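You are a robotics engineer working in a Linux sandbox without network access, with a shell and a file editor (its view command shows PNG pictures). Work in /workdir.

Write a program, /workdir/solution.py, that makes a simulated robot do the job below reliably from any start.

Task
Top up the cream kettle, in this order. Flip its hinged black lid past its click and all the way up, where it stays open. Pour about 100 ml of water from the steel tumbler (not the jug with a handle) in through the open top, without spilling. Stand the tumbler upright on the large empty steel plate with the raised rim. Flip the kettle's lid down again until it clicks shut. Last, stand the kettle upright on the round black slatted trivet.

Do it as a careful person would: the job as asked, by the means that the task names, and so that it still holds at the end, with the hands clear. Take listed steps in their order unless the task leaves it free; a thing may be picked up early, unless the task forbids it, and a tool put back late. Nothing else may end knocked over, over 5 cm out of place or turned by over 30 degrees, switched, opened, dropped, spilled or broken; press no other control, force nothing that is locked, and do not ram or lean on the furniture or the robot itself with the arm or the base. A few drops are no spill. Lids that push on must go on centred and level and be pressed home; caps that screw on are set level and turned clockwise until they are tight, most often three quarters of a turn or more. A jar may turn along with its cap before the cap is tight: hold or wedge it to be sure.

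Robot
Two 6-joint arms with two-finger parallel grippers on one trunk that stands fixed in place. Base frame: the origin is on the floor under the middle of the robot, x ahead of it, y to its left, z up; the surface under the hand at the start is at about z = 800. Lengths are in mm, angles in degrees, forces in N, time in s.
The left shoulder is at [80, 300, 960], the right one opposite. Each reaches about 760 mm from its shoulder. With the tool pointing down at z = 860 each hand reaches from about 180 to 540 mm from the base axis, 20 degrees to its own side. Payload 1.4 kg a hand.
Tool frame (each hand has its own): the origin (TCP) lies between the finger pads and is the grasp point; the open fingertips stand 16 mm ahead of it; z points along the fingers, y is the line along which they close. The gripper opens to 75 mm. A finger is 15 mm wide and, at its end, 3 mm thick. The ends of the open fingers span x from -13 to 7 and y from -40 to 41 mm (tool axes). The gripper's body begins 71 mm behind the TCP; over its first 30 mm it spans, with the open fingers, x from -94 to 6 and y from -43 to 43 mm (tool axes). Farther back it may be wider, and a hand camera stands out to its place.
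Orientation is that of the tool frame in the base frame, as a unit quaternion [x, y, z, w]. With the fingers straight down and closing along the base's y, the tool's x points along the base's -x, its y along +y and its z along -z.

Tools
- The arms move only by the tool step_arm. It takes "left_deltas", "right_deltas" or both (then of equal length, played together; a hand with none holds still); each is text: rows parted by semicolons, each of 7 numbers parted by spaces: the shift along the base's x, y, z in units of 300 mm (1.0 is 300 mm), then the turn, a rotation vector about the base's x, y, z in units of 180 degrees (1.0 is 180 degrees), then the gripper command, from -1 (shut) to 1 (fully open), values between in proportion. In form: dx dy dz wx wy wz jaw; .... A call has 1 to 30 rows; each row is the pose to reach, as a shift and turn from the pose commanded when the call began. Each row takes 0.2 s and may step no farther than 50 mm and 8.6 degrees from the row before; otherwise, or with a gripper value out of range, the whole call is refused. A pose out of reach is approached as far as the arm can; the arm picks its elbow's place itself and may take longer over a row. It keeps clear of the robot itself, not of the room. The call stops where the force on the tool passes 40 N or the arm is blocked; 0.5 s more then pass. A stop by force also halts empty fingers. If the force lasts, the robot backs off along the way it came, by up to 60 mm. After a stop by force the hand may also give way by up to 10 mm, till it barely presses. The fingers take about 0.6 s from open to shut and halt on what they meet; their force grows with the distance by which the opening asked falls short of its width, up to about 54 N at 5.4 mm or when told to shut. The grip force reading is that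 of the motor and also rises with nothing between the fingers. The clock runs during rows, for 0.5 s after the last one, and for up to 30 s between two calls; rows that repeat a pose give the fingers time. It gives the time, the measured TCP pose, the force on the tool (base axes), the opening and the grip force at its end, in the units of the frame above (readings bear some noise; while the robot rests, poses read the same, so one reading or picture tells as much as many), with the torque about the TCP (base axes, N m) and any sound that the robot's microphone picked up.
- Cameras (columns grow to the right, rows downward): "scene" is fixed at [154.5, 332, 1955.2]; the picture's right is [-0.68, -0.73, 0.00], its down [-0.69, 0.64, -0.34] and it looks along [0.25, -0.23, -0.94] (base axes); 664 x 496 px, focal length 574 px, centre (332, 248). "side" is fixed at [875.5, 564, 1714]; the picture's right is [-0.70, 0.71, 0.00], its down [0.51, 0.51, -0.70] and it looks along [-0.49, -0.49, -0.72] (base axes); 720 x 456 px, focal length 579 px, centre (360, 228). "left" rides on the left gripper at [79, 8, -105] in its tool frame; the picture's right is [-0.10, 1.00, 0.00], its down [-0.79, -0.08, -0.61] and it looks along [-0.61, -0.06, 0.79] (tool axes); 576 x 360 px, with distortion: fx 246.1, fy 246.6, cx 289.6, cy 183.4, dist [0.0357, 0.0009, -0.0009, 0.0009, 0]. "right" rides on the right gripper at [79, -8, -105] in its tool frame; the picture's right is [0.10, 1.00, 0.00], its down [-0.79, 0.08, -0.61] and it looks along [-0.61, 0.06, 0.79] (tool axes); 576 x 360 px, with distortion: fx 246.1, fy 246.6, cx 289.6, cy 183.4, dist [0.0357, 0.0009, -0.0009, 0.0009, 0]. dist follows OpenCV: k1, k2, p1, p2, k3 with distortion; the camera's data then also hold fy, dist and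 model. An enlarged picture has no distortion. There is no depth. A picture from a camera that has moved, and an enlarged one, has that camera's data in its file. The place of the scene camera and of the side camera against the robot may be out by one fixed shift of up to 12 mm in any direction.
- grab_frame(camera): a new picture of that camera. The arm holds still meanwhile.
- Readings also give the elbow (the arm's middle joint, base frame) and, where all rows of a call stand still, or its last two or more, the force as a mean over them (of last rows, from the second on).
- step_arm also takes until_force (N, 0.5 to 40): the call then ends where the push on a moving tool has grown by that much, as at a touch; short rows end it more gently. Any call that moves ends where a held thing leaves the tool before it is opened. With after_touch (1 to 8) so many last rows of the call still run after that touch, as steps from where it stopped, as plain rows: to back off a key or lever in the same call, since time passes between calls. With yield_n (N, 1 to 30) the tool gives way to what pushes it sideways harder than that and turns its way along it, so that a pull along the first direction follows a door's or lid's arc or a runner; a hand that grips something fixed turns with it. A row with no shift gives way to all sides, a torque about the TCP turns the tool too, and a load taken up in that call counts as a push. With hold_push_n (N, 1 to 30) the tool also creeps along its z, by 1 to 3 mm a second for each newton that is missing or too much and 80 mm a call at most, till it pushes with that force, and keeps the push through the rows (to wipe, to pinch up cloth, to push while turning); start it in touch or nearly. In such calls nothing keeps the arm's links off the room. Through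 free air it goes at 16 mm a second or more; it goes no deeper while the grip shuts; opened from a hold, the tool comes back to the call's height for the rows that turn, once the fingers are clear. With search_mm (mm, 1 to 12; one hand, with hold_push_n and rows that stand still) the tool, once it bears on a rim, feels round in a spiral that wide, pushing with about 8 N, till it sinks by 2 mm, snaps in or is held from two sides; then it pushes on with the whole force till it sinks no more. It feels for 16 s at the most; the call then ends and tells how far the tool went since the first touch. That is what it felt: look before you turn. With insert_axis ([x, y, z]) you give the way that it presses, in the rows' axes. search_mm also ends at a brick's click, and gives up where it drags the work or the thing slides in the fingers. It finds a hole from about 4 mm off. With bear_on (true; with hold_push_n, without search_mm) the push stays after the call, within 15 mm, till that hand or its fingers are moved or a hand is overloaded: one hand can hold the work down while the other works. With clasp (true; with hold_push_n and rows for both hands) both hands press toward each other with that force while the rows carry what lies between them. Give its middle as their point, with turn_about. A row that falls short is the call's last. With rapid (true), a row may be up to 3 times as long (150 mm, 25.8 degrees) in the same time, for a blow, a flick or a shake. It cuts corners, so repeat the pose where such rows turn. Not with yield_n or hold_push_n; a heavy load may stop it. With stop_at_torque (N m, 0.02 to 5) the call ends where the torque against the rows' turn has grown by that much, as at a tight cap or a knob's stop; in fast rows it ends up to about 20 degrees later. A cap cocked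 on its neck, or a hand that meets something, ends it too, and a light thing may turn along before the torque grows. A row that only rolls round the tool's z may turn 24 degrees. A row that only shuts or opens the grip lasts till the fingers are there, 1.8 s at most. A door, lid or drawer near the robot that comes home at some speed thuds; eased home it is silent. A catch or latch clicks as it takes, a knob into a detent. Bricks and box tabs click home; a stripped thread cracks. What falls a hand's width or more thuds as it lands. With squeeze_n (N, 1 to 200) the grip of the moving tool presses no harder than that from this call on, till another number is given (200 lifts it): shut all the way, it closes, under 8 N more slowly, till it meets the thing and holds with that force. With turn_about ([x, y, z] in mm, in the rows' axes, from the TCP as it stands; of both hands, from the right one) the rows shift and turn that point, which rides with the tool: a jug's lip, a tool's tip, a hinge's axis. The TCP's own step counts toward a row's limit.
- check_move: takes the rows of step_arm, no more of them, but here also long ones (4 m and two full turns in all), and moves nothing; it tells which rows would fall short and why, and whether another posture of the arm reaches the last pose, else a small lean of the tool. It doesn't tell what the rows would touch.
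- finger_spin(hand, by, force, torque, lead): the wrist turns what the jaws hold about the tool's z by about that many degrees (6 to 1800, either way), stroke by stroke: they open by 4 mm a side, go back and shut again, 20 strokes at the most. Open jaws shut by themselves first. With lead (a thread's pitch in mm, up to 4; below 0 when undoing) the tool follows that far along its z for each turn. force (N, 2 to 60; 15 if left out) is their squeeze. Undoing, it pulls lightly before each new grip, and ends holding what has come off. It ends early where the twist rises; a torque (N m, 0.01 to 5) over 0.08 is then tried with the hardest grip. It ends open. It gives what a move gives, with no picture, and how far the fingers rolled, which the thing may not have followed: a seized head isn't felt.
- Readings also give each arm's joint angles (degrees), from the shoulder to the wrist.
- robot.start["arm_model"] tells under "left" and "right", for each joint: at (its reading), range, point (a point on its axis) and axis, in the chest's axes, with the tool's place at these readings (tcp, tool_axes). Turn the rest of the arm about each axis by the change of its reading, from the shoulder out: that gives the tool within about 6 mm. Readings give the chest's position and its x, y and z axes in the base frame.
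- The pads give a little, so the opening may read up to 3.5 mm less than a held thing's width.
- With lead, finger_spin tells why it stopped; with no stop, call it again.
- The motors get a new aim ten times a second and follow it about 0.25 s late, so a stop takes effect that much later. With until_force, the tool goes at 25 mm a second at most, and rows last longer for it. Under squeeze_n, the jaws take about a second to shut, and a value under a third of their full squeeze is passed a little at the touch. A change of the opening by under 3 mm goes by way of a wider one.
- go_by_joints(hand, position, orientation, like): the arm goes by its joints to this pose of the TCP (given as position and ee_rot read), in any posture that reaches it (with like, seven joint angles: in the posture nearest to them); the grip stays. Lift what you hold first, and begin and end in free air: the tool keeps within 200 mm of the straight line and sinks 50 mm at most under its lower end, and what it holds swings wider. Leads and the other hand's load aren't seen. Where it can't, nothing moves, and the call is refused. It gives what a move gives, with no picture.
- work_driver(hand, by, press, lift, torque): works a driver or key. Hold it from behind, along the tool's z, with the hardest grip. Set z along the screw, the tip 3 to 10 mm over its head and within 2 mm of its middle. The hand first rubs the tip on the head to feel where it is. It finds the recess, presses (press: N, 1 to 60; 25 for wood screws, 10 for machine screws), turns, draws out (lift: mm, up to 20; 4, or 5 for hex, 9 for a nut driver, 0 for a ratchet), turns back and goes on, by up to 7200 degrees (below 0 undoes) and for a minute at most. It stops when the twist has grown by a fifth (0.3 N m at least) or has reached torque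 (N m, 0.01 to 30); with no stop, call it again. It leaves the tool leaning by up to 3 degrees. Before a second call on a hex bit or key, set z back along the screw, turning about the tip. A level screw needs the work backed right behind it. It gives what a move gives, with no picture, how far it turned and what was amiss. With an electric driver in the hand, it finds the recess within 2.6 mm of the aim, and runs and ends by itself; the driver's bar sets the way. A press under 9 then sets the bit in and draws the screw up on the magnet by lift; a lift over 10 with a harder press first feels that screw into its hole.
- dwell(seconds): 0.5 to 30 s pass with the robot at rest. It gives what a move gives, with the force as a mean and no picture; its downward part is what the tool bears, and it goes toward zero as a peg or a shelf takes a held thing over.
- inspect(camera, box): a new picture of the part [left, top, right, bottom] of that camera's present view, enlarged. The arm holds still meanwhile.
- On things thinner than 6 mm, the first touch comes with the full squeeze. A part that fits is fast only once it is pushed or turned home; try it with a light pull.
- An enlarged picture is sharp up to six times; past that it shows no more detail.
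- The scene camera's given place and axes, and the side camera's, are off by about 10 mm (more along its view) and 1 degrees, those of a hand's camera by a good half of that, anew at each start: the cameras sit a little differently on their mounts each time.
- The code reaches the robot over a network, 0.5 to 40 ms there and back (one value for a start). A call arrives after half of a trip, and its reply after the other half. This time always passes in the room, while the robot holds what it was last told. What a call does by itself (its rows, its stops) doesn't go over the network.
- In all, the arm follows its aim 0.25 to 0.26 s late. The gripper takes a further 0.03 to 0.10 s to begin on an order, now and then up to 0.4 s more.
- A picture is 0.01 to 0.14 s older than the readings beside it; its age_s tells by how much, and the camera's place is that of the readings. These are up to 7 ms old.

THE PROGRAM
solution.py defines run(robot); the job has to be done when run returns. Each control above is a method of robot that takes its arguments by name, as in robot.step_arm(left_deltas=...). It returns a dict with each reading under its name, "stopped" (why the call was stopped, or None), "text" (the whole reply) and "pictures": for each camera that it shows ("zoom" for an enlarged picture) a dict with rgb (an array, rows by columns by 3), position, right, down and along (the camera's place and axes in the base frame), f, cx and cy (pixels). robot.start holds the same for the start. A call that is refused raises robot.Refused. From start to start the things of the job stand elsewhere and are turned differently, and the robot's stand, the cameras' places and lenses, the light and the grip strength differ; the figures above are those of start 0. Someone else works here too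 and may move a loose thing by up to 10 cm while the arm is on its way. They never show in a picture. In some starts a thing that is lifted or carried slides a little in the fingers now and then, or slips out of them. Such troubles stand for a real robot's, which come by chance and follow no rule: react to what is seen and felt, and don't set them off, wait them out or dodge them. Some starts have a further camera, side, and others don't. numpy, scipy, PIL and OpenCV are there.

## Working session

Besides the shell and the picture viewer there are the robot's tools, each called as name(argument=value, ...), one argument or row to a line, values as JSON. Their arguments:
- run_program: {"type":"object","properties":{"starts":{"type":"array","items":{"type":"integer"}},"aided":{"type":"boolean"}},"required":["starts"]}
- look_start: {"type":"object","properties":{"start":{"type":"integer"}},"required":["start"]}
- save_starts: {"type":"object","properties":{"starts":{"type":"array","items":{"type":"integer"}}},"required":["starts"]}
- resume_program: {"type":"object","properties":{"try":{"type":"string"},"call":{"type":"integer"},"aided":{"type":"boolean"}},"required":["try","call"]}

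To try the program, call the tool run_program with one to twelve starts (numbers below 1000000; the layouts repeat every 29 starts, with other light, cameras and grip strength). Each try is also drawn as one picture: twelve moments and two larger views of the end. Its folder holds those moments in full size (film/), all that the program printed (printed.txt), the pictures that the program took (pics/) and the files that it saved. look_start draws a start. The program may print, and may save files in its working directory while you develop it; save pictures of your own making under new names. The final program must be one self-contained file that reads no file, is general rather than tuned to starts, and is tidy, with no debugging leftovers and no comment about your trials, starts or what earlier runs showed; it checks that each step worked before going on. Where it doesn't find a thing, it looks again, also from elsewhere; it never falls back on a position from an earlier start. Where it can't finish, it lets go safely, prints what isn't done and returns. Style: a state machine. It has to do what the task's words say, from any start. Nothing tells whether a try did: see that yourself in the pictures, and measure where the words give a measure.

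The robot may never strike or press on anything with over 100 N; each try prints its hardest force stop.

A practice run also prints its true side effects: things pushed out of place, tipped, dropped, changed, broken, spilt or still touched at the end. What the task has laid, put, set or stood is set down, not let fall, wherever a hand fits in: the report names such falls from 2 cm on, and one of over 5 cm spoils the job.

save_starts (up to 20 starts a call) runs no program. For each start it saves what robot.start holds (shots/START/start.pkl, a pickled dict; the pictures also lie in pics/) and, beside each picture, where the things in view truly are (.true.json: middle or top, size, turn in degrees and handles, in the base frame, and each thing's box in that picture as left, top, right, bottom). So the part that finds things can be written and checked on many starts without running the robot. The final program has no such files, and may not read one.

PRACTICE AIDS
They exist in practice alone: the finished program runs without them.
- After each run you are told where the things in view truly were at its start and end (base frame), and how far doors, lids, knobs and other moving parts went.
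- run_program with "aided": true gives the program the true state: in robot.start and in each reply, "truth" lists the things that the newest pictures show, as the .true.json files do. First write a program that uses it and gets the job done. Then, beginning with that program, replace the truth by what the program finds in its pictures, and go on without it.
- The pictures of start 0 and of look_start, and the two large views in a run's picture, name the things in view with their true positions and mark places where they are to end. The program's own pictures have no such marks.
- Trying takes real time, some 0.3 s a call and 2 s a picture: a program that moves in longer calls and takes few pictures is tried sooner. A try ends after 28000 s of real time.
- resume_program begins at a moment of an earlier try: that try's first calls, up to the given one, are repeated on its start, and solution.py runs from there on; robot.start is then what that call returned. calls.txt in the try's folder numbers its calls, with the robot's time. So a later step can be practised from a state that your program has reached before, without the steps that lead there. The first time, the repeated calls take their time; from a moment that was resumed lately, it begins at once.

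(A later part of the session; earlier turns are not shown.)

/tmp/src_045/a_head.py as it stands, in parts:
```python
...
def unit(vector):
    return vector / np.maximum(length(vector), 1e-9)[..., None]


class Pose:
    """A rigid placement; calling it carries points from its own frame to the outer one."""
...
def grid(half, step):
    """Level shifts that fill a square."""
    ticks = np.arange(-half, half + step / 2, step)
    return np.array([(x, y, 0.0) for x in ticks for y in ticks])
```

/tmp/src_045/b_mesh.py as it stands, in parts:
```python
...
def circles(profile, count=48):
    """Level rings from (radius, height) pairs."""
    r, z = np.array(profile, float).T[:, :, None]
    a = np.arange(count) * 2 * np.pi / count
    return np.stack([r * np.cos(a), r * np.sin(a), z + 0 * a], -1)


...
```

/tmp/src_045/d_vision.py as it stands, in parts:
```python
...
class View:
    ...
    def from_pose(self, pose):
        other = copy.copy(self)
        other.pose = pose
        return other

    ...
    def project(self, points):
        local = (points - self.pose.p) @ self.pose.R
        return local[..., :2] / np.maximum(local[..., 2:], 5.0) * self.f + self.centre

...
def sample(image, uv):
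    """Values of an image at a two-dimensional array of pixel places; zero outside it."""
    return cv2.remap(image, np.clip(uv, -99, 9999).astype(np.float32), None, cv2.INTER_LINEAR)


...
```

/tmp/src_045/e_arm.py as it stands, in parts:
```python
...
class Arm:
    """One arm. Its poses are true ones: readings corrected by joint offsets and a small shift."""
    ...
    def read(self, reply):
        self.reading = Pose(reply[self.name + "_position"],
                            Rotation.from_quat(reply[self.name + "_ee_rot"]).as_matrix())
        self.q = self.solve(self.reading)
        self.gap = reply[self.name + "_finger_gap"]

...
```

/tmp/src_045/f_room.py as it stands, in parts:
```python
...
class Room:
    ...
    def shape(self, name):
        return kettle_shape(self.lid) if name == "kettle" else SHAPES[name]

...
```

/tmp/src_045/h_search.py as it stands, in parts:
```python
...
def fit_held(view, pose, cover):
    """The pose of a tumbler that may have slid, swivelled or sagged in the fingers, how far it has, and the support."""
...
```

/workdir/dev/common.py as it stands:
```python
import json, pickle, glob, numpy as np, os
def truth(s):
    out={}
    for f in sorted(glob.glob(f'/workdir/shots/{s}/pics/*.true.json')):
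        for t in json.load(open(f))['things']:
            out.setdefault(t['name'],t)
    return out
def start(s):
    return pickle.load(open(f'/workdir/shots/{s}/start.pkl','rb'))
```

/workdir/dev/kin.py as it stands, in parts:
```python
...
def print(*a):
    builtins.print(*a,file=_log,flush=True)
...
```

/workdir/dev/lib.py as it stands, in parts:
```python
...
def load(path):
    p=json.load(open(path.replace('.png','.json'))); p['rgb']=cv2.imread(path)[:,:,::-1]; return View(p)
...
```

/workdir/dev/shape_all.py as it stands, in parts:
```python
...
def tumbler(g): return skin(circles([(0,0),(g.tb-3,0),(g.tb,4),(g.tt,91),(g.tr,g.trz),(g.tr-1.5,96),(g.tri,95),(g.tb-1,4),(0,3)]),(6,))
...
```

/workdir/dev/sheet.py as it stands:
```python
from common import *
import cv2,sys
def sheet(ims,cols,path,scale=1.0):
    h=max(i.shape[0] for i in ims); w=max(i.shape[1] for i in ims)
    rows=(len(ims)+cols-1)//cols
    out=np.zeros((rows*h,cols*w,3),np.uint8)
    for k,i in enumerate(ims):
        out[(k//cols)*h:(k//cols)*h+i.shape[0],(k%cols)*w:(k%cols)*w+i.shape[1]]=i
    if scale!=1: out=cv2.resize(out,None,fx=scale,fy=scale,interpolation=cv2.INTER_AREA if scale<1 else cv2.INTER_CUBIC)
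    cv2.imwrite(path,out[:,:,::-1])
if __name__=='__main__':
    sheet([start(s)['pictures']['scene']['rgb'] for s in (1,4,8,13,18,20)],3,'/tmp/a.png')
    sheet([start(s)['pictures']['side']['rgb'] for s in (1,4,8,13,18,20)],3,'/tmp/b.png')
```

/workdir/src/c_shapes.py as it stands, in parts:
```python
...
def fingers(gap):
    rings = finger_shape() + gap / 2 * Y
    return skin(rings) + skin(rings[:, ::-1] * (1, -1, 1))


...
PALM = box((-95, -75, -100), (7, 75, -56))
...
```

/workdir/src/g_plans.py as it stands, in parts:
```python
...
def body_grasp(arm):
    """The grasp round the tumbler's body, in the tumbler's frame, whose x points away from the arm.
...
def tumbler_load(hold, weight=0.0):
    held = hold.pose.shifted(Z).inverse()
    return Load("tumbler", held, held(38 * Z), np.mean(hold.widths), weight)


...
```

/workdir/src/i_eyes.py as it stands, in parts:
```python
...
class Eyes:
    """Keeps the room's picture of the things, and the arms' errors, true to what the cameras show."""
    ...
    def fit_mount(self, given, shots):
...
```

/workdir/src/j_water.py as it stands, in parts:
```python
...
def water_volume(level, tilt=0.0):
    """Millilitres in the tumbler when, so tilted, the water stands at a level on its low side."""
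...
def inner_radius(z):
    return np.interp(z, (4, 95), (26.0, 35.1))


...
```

```bash
cd /workdir/runs; for s in 1008 1011; do echo $s; awk '{printf "%s:%s:%s ",$1,$2,substr($4,1,2)}' 046_start$s/calls.txt | fold -w 200 | sed -n 1,14p; ls 046_start$s/pics | grep png | tr '\n' ' '; ls 046_start$s 046_start$s/film; done
```

```text
1008
1:3.7:st 2:7.3:st 3:8.8:st 4:8.8:in 5:10.4:st 6:10.4:in 7:12.4:st 8:12.4:in 9:14.0:st 10:14.0:in 11:14.5:gr 12:18.0:in 13:20.0:in 14:21.2:in 15:25.1:in 16:31.1:st 17:31.1:gr 18:35.8:st 19:35.9:gr 20:4
0.2:st 21:40.2:gr 22:43.6:st 23:43.7:in 24:50.7:st 25:50.8:gr 26:55.2:st 27:55.3:gr 28:59.8:st 29:59.8:gr 30:63.4:st 31:63.4:in 32:65.3:in 33:67.0:in 34:67.4:in 35:67.7:in 36:101.2:st 37:101.3:in 38:1
04.3:st 39:104.3:in 40:105.9:in 41:107.5:st 42:109.1:st 43:110.6:st 44:112.0:st 45:115.3:st 46:121.9:st 47:122.7:st 48:124.0:st 49:125.3:st 50:126.9:st 51:131.8:st 52:131.8:in 53:133.3:in 54:133.6:in 
55:133.9:in 56:134.6:in 57:147.1:st 58:148.3:st 59:148.3:in 60:150.1:st 61:150.1:in 62:150.4:in 63:152.4:st 64:154.0:st 65:155.5:st 66:156.8:st 67:158.4:st 68:160.6:st 69:160.6:gr 70:165.2:st 71:165.2
:in 72:168.6:st 73:168.7:in 74:170.2:gr 75:171.9:st 76:174.9:st 77:177.5:dw 78:179.8:st 79:184.4:st 80:184.4:in 81:184.7:gr 82:187.2:st 83:188.7:st 84:190.1:st 85:190.8:st 86:192.2:st 87:193.5:st 88:1
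95.3:st 89:202.6:st 90:205.1:st 91:205.2:in 92:205.5:in 93:205.6:in 94:207.0:in 95:207.3:in 96:207.6:in 97:211.6:st 98:211.7:in 99:214.8:st 100:214.8:in 101:216.3:in 102:217.9:st 103:219.4:st 104:221.
0:st 105:222.4:st 106:225.7:st 107:231.9:st 108:233.2:st 109:234.2:st 110:235.5:st 111:236.9:st 112:238.6:st 113:242.9:st 114:242.9:in 115:244.5:in 116:244.8:in 117:245.1:in 118:245.4:in 119:255.8:st 
120:255.8:in 121:258.9:st 122:258.9:in 123:260.4:in 124:262.0:st 125:263.6:st 126:265.1:st 127:266.5:st 128:267.6:st 129:269.2:st 130:271.3:st 131:272.3:st 132:273.6:st 133:275.0:st 134:276.7:st 135:2
80.4:st 136:280.4:in 137:281.9:in 138:282.2:in 139:282.5:in 140:282.8:in 141:294.2:st 142:294.2:in 143:297.2:st 144:297.2:in 145:298.5:in 146:300.5:st 147:302.0:st 148:303.6:st 149:304.9:st 150:306.5:
st 151:306.5:in 152:307.8:in 153:308.7:st 154:310.8:st 155:317.4:st 156:317.4:in 157:318.5:in 158:319.8:in 159:320.9:st 160:322.3:st 161:323.6:st 162:325.4:st 163:325.4:in 164:332.9:st 165:332.9:in 16
6:334.3:in 167:334.6:in 168:334.8:in 000_left.png 000_right.png 000_scene.png 000_side.png 005_zoom.png 007_zoom.png 010_zoom.png 012_zoom.png 013_scene.png 014_zoom.png 015_zoom.png 017_zoom.png 018_zoom.png 022_left.png 024_left.png 027_left.png 029_zoom.png 032_right.png 034_right.png 037_right.png 039_zoom.png 040_zoom.png 042_zoom.png 043_zoom.png 044_zoom.png 047_zoom.png 049_zoom.png 050_zoom.png 066_zoom.png 067_zoom.png 068_zoom.png 069_zoom.png 070_zoom.png 074_zoom.png 076_zoom.png 077_zoom.png 085_left.png 088_zoom.png 090_zoom.png 091_left.png 099_zoom.png 100_left.png 111_zoom.png 112_zoom.png 113_zoom.png 114_zoom.png 116_zoom.png 117_zoom.png 119_zoom.png 121_zoom.png 122_zoom.png 137_zoom.png 138_zoom.png 140_zoom.png 141_zoom.png 142_zoom.png 144_zoom.png 147_zoom.png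 148_zoom.png 162_zoom.png 163_zoom.png 164_zoom.png 165_zoom.png 166_zoom.png 169_zoom.png 171_zoom.png 172_zoom.png 178_zoom.png 179_zoom.png 184_zoom.png 185_zoom.png 186_zoom.png 191_zoom.png 194_zoom.png 195_zoom.png 196_zoom.png 197_zoom.png 046_start1008:
calls.txt
film
film.png
pics
printed.txt
solution.py

046_start1008/film:
00_0s.png
01_15s.png
02_31s.png
03_51s.png
04_101s.png
05_122s.png
06_156s.png
07_184s.png
08_218s.png
09_245s.png
10_294s.png
11_335s.png
1011
1:3.6:st 2:7.2:st 3:8.7:st 4:8.7:in 5:10.3:st 6:10.3:in 7:12.0:st 8:12.0:in 9:13.6:st 10:13.6:in 11:14.0:gr 12:17.4:in 13:19.4:in 14:20.5:in 15:24.1:in 16:30.1:st 17:30.1:gr 18:34.7:st 19:34.7:gr 20:3
9.1:st 21:39.1:gr 22:42.3:st 23:42.3:in 24:49.5:st 25:49.5:gr 26:54.0:st 27:54.1:gr 28:58.7:st 29:58.8:gr 30:62.4:st 31:62.4:in 32:64.3:in 33:66.0:in 34:66.4:in 35:66.7:in 36:99.4:st 37:99.4:in 38:102
.4:st 39:102.4:in 40:103.9:in 41:105.7:st 42:107.3:st 43:108.8:st 44:110.2:st 45:111.5:st 46:116.1:st 47:116.9:st 48:118.2:st 49:119.5:st 50:121.3:st 51:125.3:st 52:125.4:in 53:126.9:in 54:127.2:in 55
:127.4:in 56:161.0:st 57:161.0:in 58:164.0:st 59:164.1:in 60:165.5:in 61:167.2:st 62:168.8:st 63:170.3:st 64:171.6:st 65:175.0:st 66:181.5:st 67:182.3:st 68:183.6:st 69:184.9:st 70:186.5:st 71:191.3:s
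t 72:191.3:in 73:192.8:in 74:193.1:in 75:193.3:in 76:194.1:in 77:206.5:st 78:207.6:st 79:207.6:in 80:209.4:st 81:209.5:in 82:209.7:in 83:211.9:st 84:213.4:st 85:214.9:st 86:216.3:st 87:217.4:st 88:219
.2:st 89:221.3:st 90:221.3:gr 91:225.6:st 92:225.6:in 93:229.0:st 94:229.0:in 95:230.2:gr 96:231.8:st 97:234.4:st 98:236.9:dw 99:239.5:st 100:243.5:st 101:243.6:in 102:243.8:gr 103:246.0:st 104:247.6:
st 105:248.9:st 106:249.8:st 107:251.2:st 108:252.5:st 109:254.3:st 110:261.5:st 111:263.9:st 112:263.9:in 113:264.2:in 114:264.2:in 115:265.7:in 116:266.0:in 117:266.3:in 118:270.3:st 119:270.3:in 12
0:273.4:st 121:273.4:in 122:274.6:in 123:276.2:st 124:277.7:st 125:279.3:st 126:280.6:st 127:283.9:st 128:290.1:st 129:291.4:st 130:292.4:st 131:293.7:st 132:295.0:st 133:296.8:st 134:300.8:st 135:300
.8:in 136:302.1:in 137:302.3:in 138:302.6:in 139:302.8:in 140:311.2:st 141:311.3:in 142:314.0:st 143:314.0:in 144:315.3:in 145:317.0:st 146:318.5:st 147:320.1:st 148:321.4:st 149:322.9:st 150:326.3:st
 151:327.0:st 152:328.4:st 153:329.7:st 154:331.4:st 155:335.1:st 156:335.1:in 157:336.4:in 158:336.6:in 159:336.8:in 160:337.1:in 161:352.3:st 162:352.3:in 163:355.3:st 164:355.3:in 165:356.5:in 166:
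358.4:st 167:360.0:st 168:361.5:st 169:362.8:st 170:364.2:st 171:364.2:in 172:365.4:in 173:366.3:st 174:368.5:st 175:375.0:st 176:375.0:in 177:376.1:in 178:377.6:gr 179:381.6:in 180:386.9:in 181:393.0
:in 182:398.4:in 183:399.8:st 184:401.9:st 185:407.0:st 186:407.1:in 187:408.1:in 188:409.3:gr 189:412.6:in 190:418.0:in 191:419.4:st 192:420.7:st 193:422.0:st 194:423.8:st 195:423.8:in 196:429.9:st 1
97:429.9:in 198:431.5:in 199:431.9:in 200:432.1:in 000_left.png 000_right.png 000_scene.png 000_side.png 005_zoom.png 007_zoom.png 009_zoom.png 012_zoom.png 013_scene.png 014_zoom.png 015_zoom.png 017_zoom.png 018_zoom.png 021_left.png 023_left.png 026_left.png 028_zoom.png 031_right.png 033_right.png 036_right.png 038_zoom.png 039_zoom.png 041_zoom.png 042_zoom.png 043_zoom.png 046_zoom.png 048_zoom.png 049_zoom.png 065_zoom.png 066_zoom.png 067_zoom.png 068_zoom.png 071_zoom.png 073_zoom.png 074_zoom.png 089_zoom.png 090_zoom.png 091_zoom.png 092_zoom.png 093_zoom.png 097_zoom.png 099_zoom.png 100_zoom.png 109_left.png 111_zoom.png 114_zoom.png 115_left.png 122_zoom.png 123_left.png 134_zoom.png 135_zoom.png 136_zoom.png 137_zoom.png 138_zoom.png 139_zoom.png 141_zoom.png 143_zoom.png 144_zoom.png 159_zoom.png 160_zoom.png 161_zoom.png 162_zoom.png 163_zoom.png 166_zoom.png 168_zoom.png 169_zoom.png 182_zoom.png 183_zoom.png 184_zoom.png 185_zoom.png 186_zoom.png 189_zoom.png 191_zoom.png 192_zoom.png 198_zoom.png 199_zoom.png 204_zoom.png 205_zoom.png 206_scene.png 207_zoom.png 208_zoom.png 209_zoom.png 210_zoom.png 215_zoom.png 216_zoom.png 217_scene.png 218_zoom.png 219_zoom.png 224_zoom.png 226_zoom.png 227_zoom.png 229_zoom.png 230_zoom.png 046_start1011:
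calls.txt
film
film.png
pics
printed.txt
solution.py

046_start1011/film:
00_0s.png
01_14s.png
02_39s.png
03_64s.png
04_111s.png
05_161s.png
06_206s.png
07_244s.png
08_291s.png
09_352s.png
10_398s.png
11_432s.png
```

```bash
cd /workdir/dev; cat > /tmp/w3.py <<'E'
from lib import *
fs=['1008/pics/070_zoom','1008/pics/112_zoom','1008/pics/085_left','1008/pics/091_left','1008/pics/100_left','1011/pics/093_zoom','1011/pics/135_zoom','1011/pics/109_left','1011/pics/115_left','1011/pics/123_left']
ims=[]
for f in fs:
    im=cv2.imread(f'/workdir/runs/046_start{f}.png')[:,:,::-1]; h,w=im.shape[:2]
    im=im[:, (w-h)//2:(w+h)//2]
    ims.append(cv2.resize((255*(im/255.)**0.7).astype(np.uint8),(400,400)))
sheet(ims,5,'/tmp/a.png',1.0)
E
./py /tmp/w3.py
```

```text
(no output)
```

View /tmp/a.png

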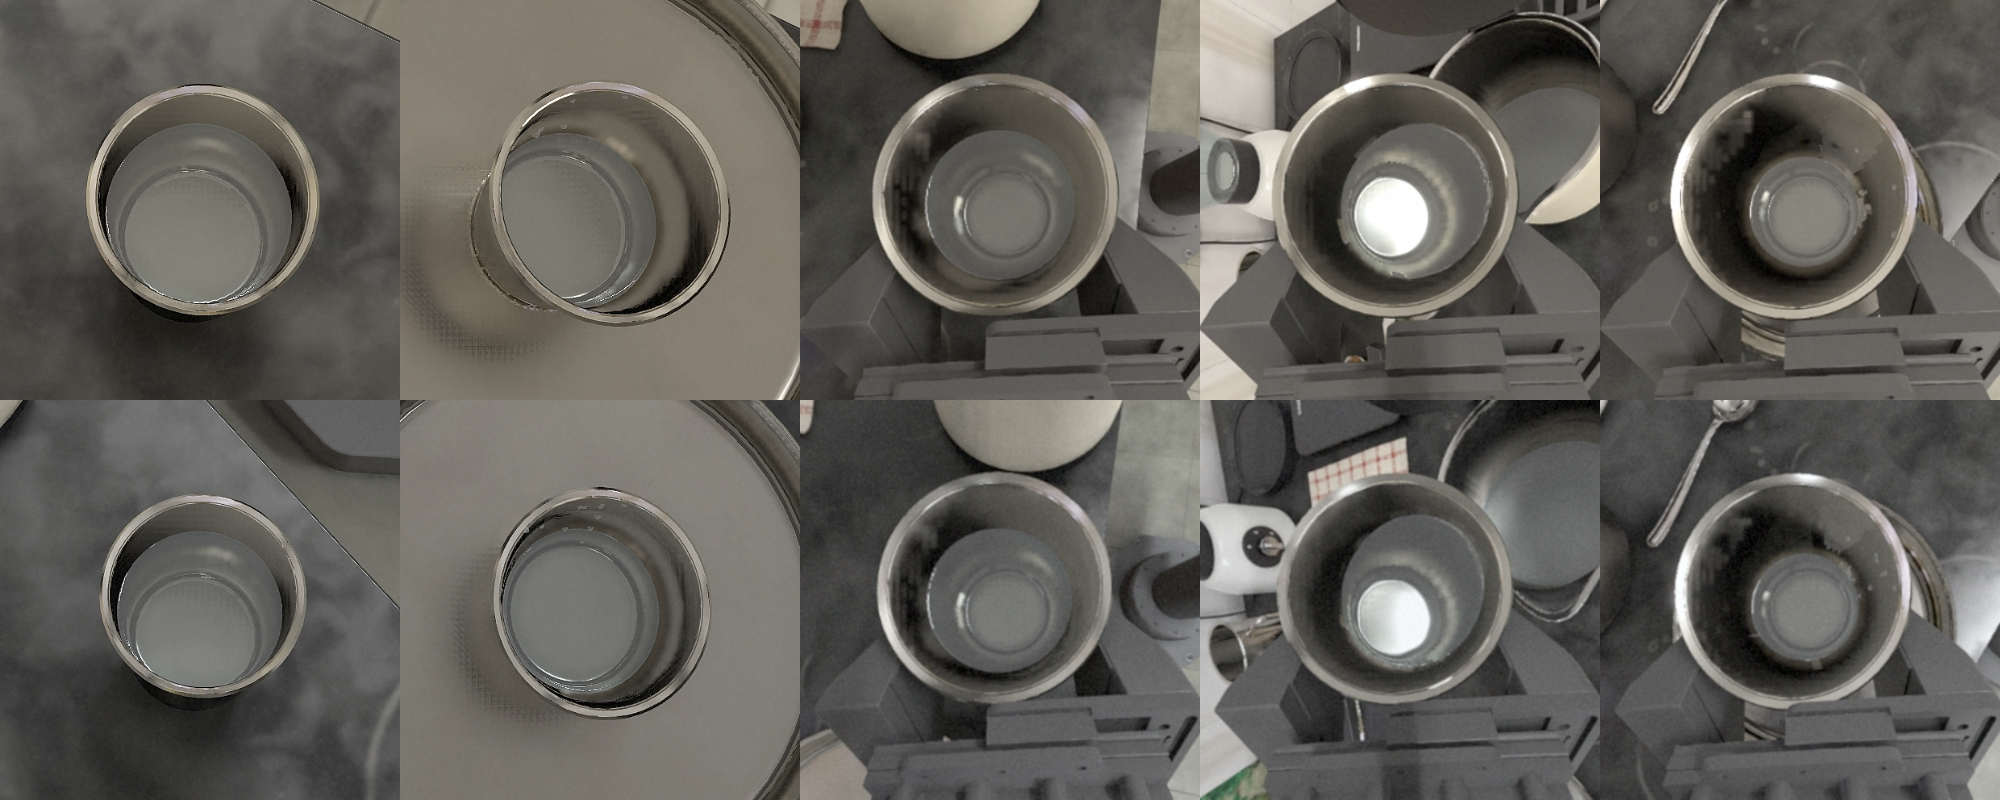

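View /workdir/runs/046_start1011/film.png

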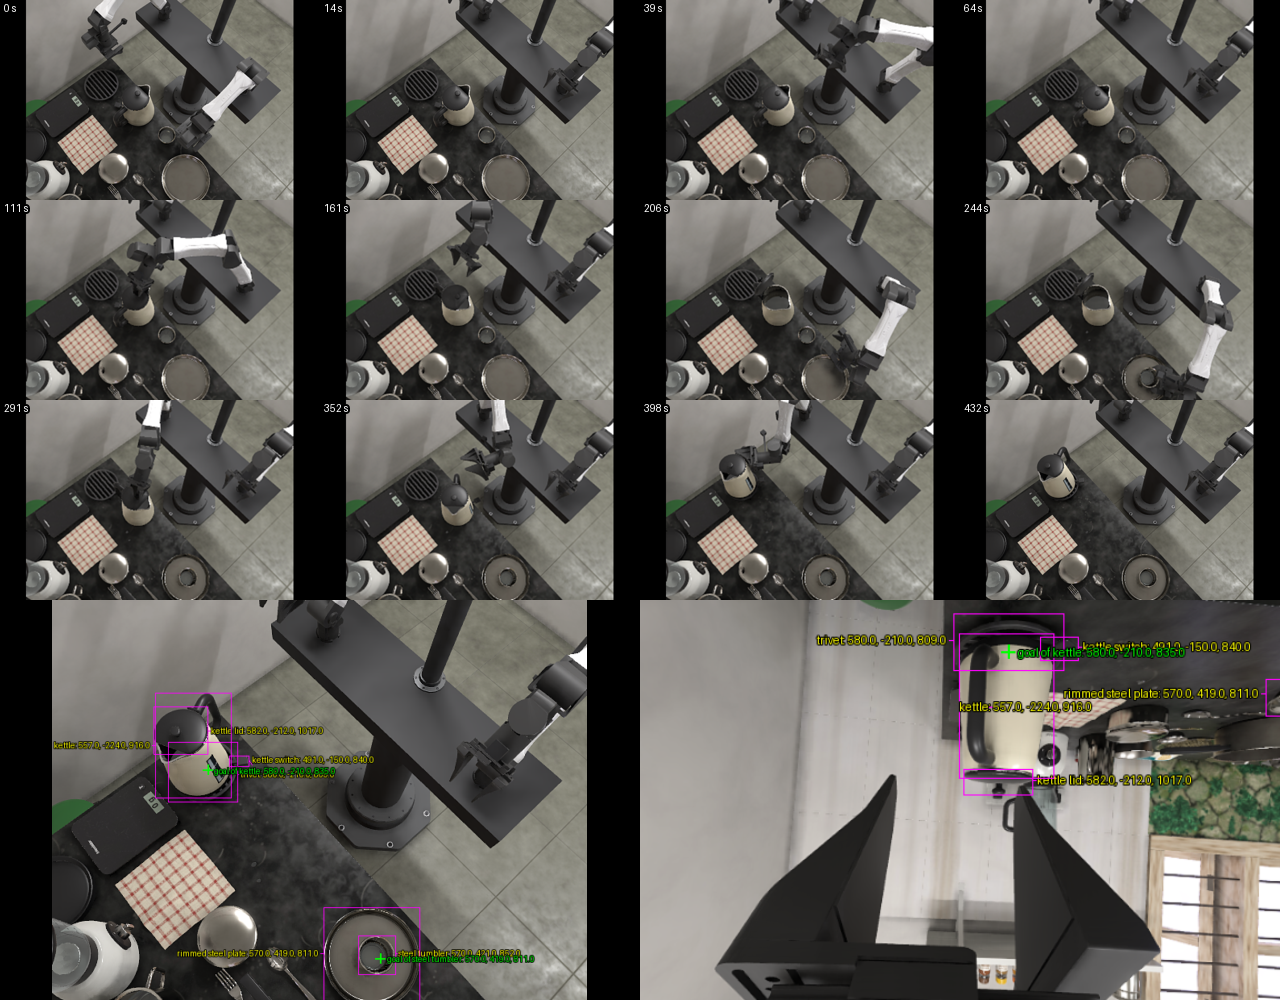

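```bash
cd /workdir; sed -n 75,219p src/d_vision.py; sed -n '/^def fit_held/,/^def [a-z_]*(.*):$/p' src/h_search.py; grep -n -i -A4 "tumbler" src/c_shapes.py; sed -n '/^def circles/,/^$/p' src/b_mesh.py; dev/lg 045 "tilted" 200
```

```text
    def __init__(self, view, mesh, count=400, cover=None, border=4):
        whole = mesh if cover is None else mesh + cover
        uv, depth = view.project(whole.points), view.depth(whole.points)
        corner = uv[whole.quads]
        front = cross2(corner[:, 2] - corner[:, 0], corner[:, 3] - corner[:, 1]) < 0
        ends = mesh.ends[mesh.marked | (front[mesh.sides[:, 0]] != front[mesh.sides[:, 1]])]
        ends = ends[depth[ends].min(1) > 20]
        spans = length(np.diff(np.clip(uv[ends], -view.size, 2 * view.size), axis=1)[:, 0])
        total = np.concatenate([[0.0], np.cumsum(spans)])
        places = (np.arange(count if total[-1] > 0 else 0) + 0.5) * total[-1] / count
        edge = np.searchsorted(total, places) - 1
        self.ends, self.share = ends[edge], ((places - total[edge]) / spans[edge])[:, None]
        self.points = self.on(mesh)
        self.uv = view.project(self.points)
        self.tangent = unit(uv[self.ends[:, 1]] - uv[self.ends[:, 0]])
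        self.keep(view.shows(self.points, border) & ~behind_balls(self.points, view.pose.p, view.balls))
        self.keep(~self._covered(view, self.points, whole.quads, uv, depth))

    def __len__(self):
        return len(self.ends)

    @property
    def normal(self):
        return self.tangent[:, ::-1] * (1, -1)

    def keep(self, chosen):
        self.ends, self.share, self.points = self.ends[chosen], self.share[chosen], self.points[chosen]
        self.uv, self.tangent = self.uv[chosen], self.tangent[chosen]

    def on(self, mesh):
        """The same points on another placement of the mesh."""
        return (1 - self.share) * mesh.points[self.ends[:, 0]] + self.share * mesh.points[self.ends[:, 1]]

    @staticmethod
    def _covered(view, points, quads, uv, depth):
        faces = np.vstack([quads[:, :3], quads[:, (0, 2, 3)]])
        faces = faces[depth[faces].min(1) > 5]
        low, high, at = uv[faces].min(1), uv[faces].max(1), view.project(points)
        i, j = np.nonzero((at[:, :1] >= low[:, 0]) & (at[:, :1] <= high[:, 0])
                          & (at[:, 1:] >= low[:, 1]) & (at[:, 1:] <= high[:, 1]))
        spokes = uv[faces[j]] - at[i, None]
        areas = cross2(np.roll(spokes, -1, 1), np.roll(spokes, -2, 1))
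        inside = np.all(areas > 0, 1) | np.all(areas < 0, 1)
        i, j, areas = i[inside], j[inside], areas[inside]
        surface = areas.sum(1) / (areas / depth[faces[j]]).sum(1)
        return np.isin(np.arange(len(points)), i[surface < view.depth(points)[i] - 1.5])

    def agreement(self, field, uv):
        """Mean edge support for each set of pixel places of these points."""
        nx, ny = self.normal.T
        wanted = np.stack([nx * nx - ny * ny, 2 * nx * ny], -1).astype(np.float32)
        return np.einsum("cpk,pk->c", sample(field, uv), wanted) / len(self)

    def match(self, view, reach):
        """For each point the offset in pixels to the likeliest edge across it, and its strength."""
        steps = np.arange(-int(2 * reach) - 2, int(2 * reach) + 3)
        line = self.uv[:, None] + steps[:, None] * self.normal[:, None]
        slope = np.mean([sample(view.slope, line + k * self.tangent[:, None]) for k in (-1.5, 0, 1.5)], 0)
        slope = slope.reshape(len(self), len(steps), 2, 3)
        across = np.sqrt((np.einsum("psdc,pd->psc", slope, self.normal) ** 2).mean(2))
        along = np.sqrt((np.einsum("psdc,pd->psc", slope, self.tangent) ** 2).mean(2))
        before, here, after = across[:, :-2], across[:, 1:-1], across[:, 2:]
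        clean = np.maximum(here - 1.5 * along[:, 1:-1], 0) * ((here >= before) & (here > after))
        strength = clean ** 2 / (clean ** 2 + view.grain ** 2)
        merit = strength * clean ** 0.3 * np.exp(-0.5 * (steps[1:-1] / reach) ** 2)
        best = np.arange(len(self)), merit.argmax(1)
        nudge = 0.5 * (after - before)[best] / np.maximum((2 * here - before - after)[best], 1e-6)
        return steps[1:-1][best[1]] + np.clip(nudge, -0.5, 0.5), strength[best]


def fit(scene, start, spread, reaches, prior=None, count=400):
    """Fit parameters so that outlines lie on edges.

    scene(parameters) lists (view, mesh, cover) triples; prior and spread tell what is known
    beforehand; reaches are the search widths of the rounds, in mm. Gives the parameters and for
    each triple the share of its outline that lies on an edge.
    """
    x, spread = np.array(start, float), np.array(spread, float)
    prior = x.copy() if prior is None else np.array(prior, float)
    for reach in reaches:
        terms = scene(x)
        nudged = [scene(x + 0.01 * step) for step in np.eye(len(x))]
        rows, misses, trust, widths, owner = [], [], [], [], []
        for k, (view, mesh, cover) in enumerate(terms):
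            line = Outline(view, mesh, count, cover)
            if len(line) < 8:
                continue
            width = max(reach * float(np.median(view.scale(line.points))), 1.2)
            miss, strength = line.match(view, width)
            moved = np.array([n[k][0].project(line.on(n[k][1])) - line.uv for n in nudged])
            rows.append((moved * line.normal).sum(2).T / 0.01)
            misses.append(miss)
            trust.append(strength)
            widths.append(np.full(len(line), width))
            owner.append(np.full(len(line), k))
        if not rows:
            return x, np.zeros(len(terms))
        rows, misses, trust, widths, owner = map(np.concatenate, (rows, misses, trust, widths, owner))
        step = np.zeros(len(x))
        for slack in (1.0, 0.7, 0.5, 0.4, 0.3, 0.3):
            weight = trust / (1 + ((misses - rows @ step) / (slack * widths)) ** 2) / widths ** 2
            step = np.linalg.solve((rows.T * weight) @ rows + np.diag(spread ** -2.0),
                                   rows.T @ (weight * misses) + (prior - x) / spread ** 2)
        x = x + step
    hits = trust * (np.abs(misses - rows @ step) < widths)
    return x, np.array([hits[owner == k].sum() / max((owner == k).sum(), 1) for k in range(len(terms))])


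def best_shift(terms, half):
    """The shift of some meshes, up to so many mm each way, that best lays them on the edges."""
    step = half / 10
    shifts = np.array(list(product(np.arange(-10, 11) * step, repeat=3)))
    scores = -0.02 * length(shifts) / half
    for view, mesh, cover in terms:
        line = Outline(view, mesh, 300, cover)
        if len(line) > 20:
            field = view.edge_field(max(0.5 * step * float(np.median(view.scale(line.points))), 1.0))
            scores += line.agreement(field, view.project(line.points + shifts[:, None]))
    return shifts[scores.argmax()]


def search(view, mesh, cover, about, spread):
    """The shift and the turn about a point that best lay a mesh on the edges: the best tries breed ever nearer ones."""
    line, dice, best = Outline(view, mesh, 1000, cover), np.random.default_rng(0), np.zeros((1, 6))
    for share in 0.7 ** np.arange(8 if len(line) > 20 else 0):
        tries = dice.choice(best, 1500) + share * dice.normal(size=(1500, 6)) * spread
        points = (line.points - about) @ rot(-tries[:, 3:]) + about + tries[:, None, :3]
        scores = line.agreement(view.edge_field(max(2.5 * share * view.scale(about), 0.9)), view.project(points))
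        best = tries[np.argsort(-scores)[:40]]
    return best[0]


def aim_error(view, mesh, cover, pixels):
    """The turn of a camera that best slides an outline onto the edges in its picture."""
    line = Outline(view, mesh, 500, cover)
    if len(line) < 20:
        return np.zeros(3)
    shifts = grid(pixels, pixels / 24)[:, :2]
    best = shifts[line.agreement(view.edge_field(max(pixels / 24, 1.0)), line.uv + shifts[:, None]).argmax()]
    seen, expected = (unit(view.pose.R @ np.append((line.uv.mean(0) + shift - view.centre) / view.f, 1))
                      for shift in (best, 0))
    return np.degrees(np.cross(seen, expected))


def fit_held(view, pose, cover):
    """The pose of a tumbler that may have slid, swivelled or sagged in the fingers, how far it has, and the support."""
    shape, along, up = SHAPES["tumbler"], unit(np.cross(Y, pose.R[:, 2])), pose.R[:, 2]
    field = view.edge_field(1.2 * view.scale(pose(TUMBLER_HEIGHT / 2 * Z)))
    shifts = np.array([a * along - b * up for a, b in product(range(-6, 10, 3), np.arange(-6, 20, 1.5))]) * (1, 0, 1)

    def lying(x):
        return pose.turned(x[3] * along, 0 * Z).turned(x[4] * Y, 0 * Z).shifted(x[:3])

    def guess(turns):
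        line = Outline(view, shape.placed(lying([0, 0, 0, *turns])), 300, cover)
        scores = line.agreement(field, view.project(line.points + shifts[:, None]))
        scores -= 0.002 * np.hypot(length(shifts), length(turns))
        return scores.max(), [*shifts[scores.argmax()], *turns]

    guesses = sorted(map(guess, product(range(-6, 10, 3), range(-20, 17, 4))), reverse=True)[:4]
    fits = [fit(lambda x: [(view, shape.placed(lying(x)), cover)], x, (5, 2, 5, 3, 5), (4, 3, 2, 1.5, 1.2), count=600)
            for _, x in guesses]
    x, support = max(fits, key=lambda one: one[1][0] - 0.002 * length(one[0]))
    note("pinched", x); note_fit("load", [(view, shape.placed(lying(x)), cover)])  #D
    return lying(x), max(-x[:3] @ up, length(x[3:])), support[0]


def fit_swivelled(view, shape, pose, pivot, cover):
10:TUMBLER_HEIGHT = 96.0
11-LIP_RADIUS = 38.0
12-PLATE_FLOOR = 5.0
13-TRIVET_TOP = 18.0
14-TRIVET_FEET = (22.5, 112.5, 202.5, 292.5)
--
86:    "tumbler": skin(circles([(0, 0), (24, 0), (27, 4), (35.5, 91), (39, 95.3), (37.5, TUMBLER_HEIGHT),
87-                             (35.1, 95), (26, 4), (0, 3)]), (6,)),
88-    "plate": skin(circles([(96, 0), (105.3, 18), (108.3, 21.6), (104.3, 21), (93.7, 4), (0, 4)], 64), (4,)),
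89-    "trivet": TRIVET_RING + joined(trivet_slat(20.3 * k) for k in range(-3, 4)),
90-}
def circles(profile, count=48):
    """Level rings from (radius, height) pairs."""
    r, z = np.array(profile, float).T[:, :, None]
    a = np.arange(count) * 2 * np.pi / count
    return np.stack([r * np.cos(a), r * np.sin(a), z + 0 * a], -1)

## 045_start203
[98 234s] tilted tumbler [ 608.7 54.8 1020.8 -38.3 67.5] 33.35 68.44 TRUE [566. 28. 971. 115. 67.]
## 045_start206
[117 295s] tilted tumbler [ 624.9 141.7 1019.2 -30. 67.6] 33.35 68.44 TRUE [590. 115. 965. -73. 68.]
## 045_start207
[97 233s] tilted tumbler [ 594.6 35.2 1021.3 -40.7 67.8] 33.35 68.44 TRUE [555. 13. 966. 107. 68.]
## 045_start210
[77 173s] tilted tumbler [ 642.6 61.1 1025.6 -35.8 67.4] 32.87 68.11 TRUE [602. 35. 977. 119. 67.]
## 045_start212
[119 296s] tilted tumbler [ 606.4 31.2 1023.4 -40.4 67.6] 32.87 68.11 TRUE [565. 8. 974. -48. 67.]
## 045_start214
[97 232s] tilted tumbler [ 617.1 72.1 1030.2 -39.8 68. ] 33.82 68.77 TRUE [573. 53. 980. -27. 68.]
## 045_start216
[117 290s] tilted tumbler [ 603.5 5.2 1022.9 -42. 67.5] 32.87 68.11 TRUE [560. -15. 980. 38. 67.]
## 045_start217
[137 348s] tilted tumbler [ 623. 28.3 1016.8 -41.4 66.5] 32.4 67.78 TRUE [579. 11. 970. -9. 66.]
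## 045_start218
[100 241s] tilted tumbler [ 582.4 58.8 1031.8 -40.2 68.1] 33.35 68.44 TRUE [543. 34. 990. 120. 67.]
## 045_start219
[138 352s] tilted tumbler [ 608.8 42.6 1029.1 -41.7 67.3] 32.87 68.11 TRUE [564. 24. 980. 69. 67.]
[181 429s] tilted tumbler [ 609.8 44.2 1019.3 -43.3 70.2] 32.87 71.11 TRUE [563. 25. 972. 63. 69.]
## 045_start220
[119 298s] tilted tumbler [ 601.5 61.6 1031.2 -34.6 68.3] 33.35 68.44 TRUE [564. 33. 979. -90. 67.]
## 045_start221
[118 297s] tilted tumbler [ 577.6 50.6 1034.3 -40.5 67.9] 32.4 67.78 TRUE [ 535. 29. 986. -105. 69.]
```

```bash
cd /workdir/dev; sed -n '/^def fit_freely/,/^$/p' ../src/h_search.py; cat > /tmp/w4.py <<'E'
from lib import *
import glob,re
class R0:
    def __init__(s,d):
        s.start={'pictures':{}}
        for h in('left','right'):
            s.start[h+'_position']=[398,300,885]; s.start[h+'_ee_rot']=[0,1,0,0]; s.start[h+'_finger_gap']=75
out={}
for d in sorted(glob.glob('/workdir/runs/04[56]*')):
    arm=Arm(R0(d),'left')
    given=Pose([79,8,-105],Rotation.from_matrix(np.array([[-0.10,1,0],[-0.79,-0.08,-0.61],[-0.61,-0.06,0.79]]).T).as_matrix())
    z=sorted(glob.glob(d+'/pics/*_zoom.png'))[:2]
    shots=[]
    ref=load(sorted(glob.glob(d+'/pics/*_left.png'))[0])
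    for p,g in zip(z,(20,75)): shots.append((load(p).from_pose(given),fingers(g),PALM))
    mount=Eyes.fit_mount(None,given,shots)
    L=sorted(glob.glob(d+'/pics/*_left.png'))[4:]
    hold=body_grasp(arm)
    for p in L:
        v=load(p).from_pose(mount)
        pose,slide,sup=fit_held(v,tumbler_load(hold).pose,fingers(64)+PALM)
        out[p]=(mount.p,mount.R,pose.p,pose.R,slide,sup)
        print(p[14:],round(slide,1),round(sup,2),end=' | ')
    print(flush=True)
pickle.dump(out,open('/tmp/w4.pkl','wb'))
E
time ./py /tmp/w4.py | sed 's/\/pics//g; s/_left.png//g'
```

```text
def fit_freely(view, mesh, cover, about, shift, turn):
    """The motion, of about so many mm and degrees round a point, that lays a mesh on the edges, and its support."""
    def motion(x):
        return Pose().turned(x[3:], about).shifted(x[:3])
Traceback (most recent call last):
  File "/tmp/w4.py", line 16, in <module>
    mount=Eyes.fit_mount(None,given,shots)
  File "/workdir/src/i_eyes.py", line 166, in fit_mount
    if support.min() < self.SURE:
                       ^^^^^^^^^
AttributeError: 'NoneType' object has no attribute 'SURE'

real	0m1.322s
user	0m1.134s
sys	0m0.204s
```

```bash
cd /workdir/dev; sed -i 's/Eyes.fit_mount(None/Eyes.fit_mount(Eyes/' /tmp/w4.py; time ./py /tmp/w4.py | sed 's/\/pics//g; s/_left.png//g'
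```

```text
045_start203/109 0.9 0.93 | 045_start203/114 0.9 0.94 | 045_start203/124 5.3 0.95 | 
045_start206/130 0.2 0.93 | 045_start206/135 1.0 0.92 | 045_start206/144 1.6 0.95 | 
045_start207/108 0.6 0.96 | 045_start207/113 0.2 0.92 | 045_start207/123 1.2 0.97 | 
045_start210/084 0.1 0.96 | 045_start210/090 1.9 0.91 | 045_start210/099 0.5 0.95 | 
045_start212/132 1.8 0.97 | 045_start212/137 1.6 0.9 | 045_start212/146 1.5 0.96 | 
045_start214/108 1.7 0.94 | 045_start214/113 0.5 0.91 | 045_start214/123 0.5 0.93 | 
045_start216/129 0.3 0.91 | 045_start216/135 0.5 0.88 | 045_start216/144 0.6 0.96 | 
045_start217/151 0.3 0.97 | 045_start217/157 0.4 0.93 | 045_start217/166 1.0 0.97 | 
045_start218/112 2.3 0.93 | 045_start218/117 0.8 0.91 | 045_start218/127 2.0 0.94 | 
045_start219/152 1.0 0.96 | 045_start219/158 1.5 0.92 | 045_start219/167 1.7 0.97 | 045_start219/199 0.7 0.97 | 045_start219/204 0.8 0.93 | 045_start219/213 0.7 0.96 | 
045_start220/131 1.5 0.94 | 045_start220/137 1.6 0.87 | 045_start220/146 0.8 0.96 | 
045_start221/130 0.4 0.97 | 045_start221/136 0.7 0.9 | 045_start221/145 1.5 0.95 | 
046_start1000/150 1.5 0.95 | 046_start1000/156 1.1 0.89 | 046_start1000/163 1.7 0.95 | 
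046_start1001/109 1.4 0.95 | 046_start1001/114 2.2 0.9 | 046_start1001/123 2.3 0.96 | 
046_start1002/155 1.4 0.96 | 046_start1002/161 1.3 0.89 | 046_start1002/169 2.3 0.96 | 
046_start1003/130 1.1 0.96 | 046_start1003/136 0.9 0.9 | 046_start1003/144 1.2 0.96 | 
046_start1004/131 0.2 0.96 | 046_start1004/137 0.3 0.9 | 046_start1004/145 1.8 0.97 | 
046_start1005/108 1.8 0.97 | 046_start1005/113 1.4 0.92 | 046_start1005/122 1.0 0.97 | 
046_start1006/149 13.4 0.18 | 046_start1006/155 21.8 0.22 | 046_start1006/163 2.1 0.18 | 
046_start1007/084 1.0 0.92 | 046_start1007/090 0.2 0.88 | 046_start1007/098 1.6 0.96 | 
046_start1008/085 1.6 0.96 | 046_start1008/091 0.8 0.96 | 046_start1008/100 1.7 0.96 | 
046_start1009/109 0.7 0.97 | 046_start1009/114 0.9 0.92 | 046_start1009/122 0.5 0.97 | 
046_start1010/084 0.6 0.91 | 046_start1010/090 0.4 0.94 | 046_start1010/098 1.3 0.96 | 
046_start1011/109 1.5 0.94 | 046_start1011/115 0.2 0.86 | 046_start1011/123 1.9 0.94 | 
real	0m48.094s
user	0m46.390s
sys	0m2.069s
```

```bash
cd /workdir/dev; cat > /tmp/w5.py <<'E'
from lib import *
import re
O=pickle.load(open('/tmp/w4.pkl','rb'))
def prof(view,tumbler,k=0.75):
    levels=np.arange(8,90,0.5); best=(-9,)
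    for dx,dy,_ in grid(2,0.5):
        rings=tumbler(circles(np.c_[inner_radius(levels), levels], 180)+(dx,dy,0))
        uv=view.project(rings); s=sample(view.slope,uv); s=s[...,2::3]-k*s[...,0::3]
        o=(s*unit(uv-uv.mean(1,keepdims=True))).sum(2)
        c=np.tanh(-o/view.grain).mean(1)
        i=c.argmax(); best=max(best,(c[i],levels[i],dx,dy,c[np.abs(levels-levels[i])>6].max()))
    return np.array(best)
runs={}
for p,o in O.items():
    if o[5]>0.5: runs.setdefault(p.split('/')[3],[]).append((p,o))
for r,L in runs.items():
    res=[]
    for k,(p,o) in enumerate(L):
        if k%3==1: continue
        res.append(prof(load(p).from_pose(Pose(o[0],o[1])),Pose(o[2],o[3])))
    said=re.findall(r'About (\S+) ml',open(f'/workdir/runs/{r}/printed.txt').read())
    print(r,*['[%.2f %.1f %.1f %.1f %.2f]'%tuple(x) for x in res],'poured',round(water_volume(res[0][1])-water_volume(res[-1][1])),said)
E
time ./py /tmp/w5.py
```

```text
045_start203 [0.91 65.5 -0.5 0.0 0.35] [0.46 36.5 -2.0 2.0 0.34] poured 86 ['97']
045_start206 [0.89 65.0 0.0 0.5 0.35] [0.90 29.0 -1.0 2.0 0.29] poured 104 []
045_start207 [0.91 65.0 0.0 0.5 0.43] [0.90 28.0 -0.5 1.5 0.31] poured 106 ['105']
045_start210 [0.90 65.5 0.0 0.5 0.30] [0.90 30.5 -0.5 1.5 0.38] poured 101 ['101']
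045_start212 [0.90 65.0 0.0 0.5 0.34] [0.92 30.0 -1.0 0.5 0.22] poured 101 ['101']
045_start214 [0.89 65.5 0.0 1.0 0.41] [0.88 28.5 -0.5 0.0 0.36] poured 107 ['102']
045_start216 [0.92 65.5 0.0 0.0 0.31] [0.92 29.5 -0.5 1.0 0.42] poured 104 ['102']
045_start217 [0.94 65.0 0.0 0.0 0.29] [0.88 31.0 -0.5 -0.5 0.40] poured 99 []
045_start218 [0.94 65.5 0.0 1.0 0.25] [0.88 29.0 -0.5 2.0 0.38] poured 105 []
045_start219 [0.90 65.0 0.0 0.5 0.36] [0.91 30.5 -0.5 1.0 0.20] [0.97 30.0 -1.0 1.0 0.43] [0.93 25.0 -1.5 1.0 0.39] poured 114 ['8', '115']
045_start220 [0.88 65.0 0.0 1.0 0.34] [0.89 29.5 -0.5 1.5 0.33] poured 102 ['101']
045_start221 [0.88 65.5 0.0 0.0 0.46] [0.89 28.0 -1.0 1.5 0.36] poured 108 ['109']
046_start1000 [0.91 65.5 0.0 1.0 0.36] [0.85 27.5 -1.0 2.0 0.43] poured 109 ['107']
046_start1001 [0.93 65.0 0.0 0.5 0.35] [0.91 28.5 0.0 1.5 0.27] poured 105 ['103']
046_start1002 [0.89 65.0 0.5 0.5 0.33] [0.91 30.5 -1.0 2.0 0.23] poured 100 ['102']
046_start1003 [0.92 65.5 0.0 1.0 0.36] [0.87 30.5 -1.0 1.5 0.41] poured 101 ['99']
046_start1004 [0.90 65.0 0.0 0.5 0.29] [0.91 29.5 0.0 1.0 0.34] poured 102 ['101']
046_start1005 [0.91 65.5 0.0 1.0 0.30] [0.91 30.0 -1.0 0.5 0.32] poured 103 ['101']
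046_start1007 [0.89 65.5 0.0 0.5 0.33] [0.79 30.5 -1.0 1.5 0.31] poured 101 ['104']
046_start1008 [0.88 65.0 0.0 0.5 0.43] [0.88 36.5 -1.0 1.0 0.29] poured 84 ['85']
046_start1009 [0.91 65.0 0.0 0.5 0.38] [0.91 27.5 -0.5 1.0 0.31] poured 107 ['109']
046_start1010 [0.91 65.0 0.0 0.0 0.37] [0.93 27.5 -1.0 0.5 0.30] poured 107 ['107']
046_start1011 [0.87 65.5 0.5 1.0 0.23] [0.88 36.5 -1.0 0.5 0.40] poured 86 ['85']
real	0m17.321s
user	0m17.084s
sys	0m0.240s
```

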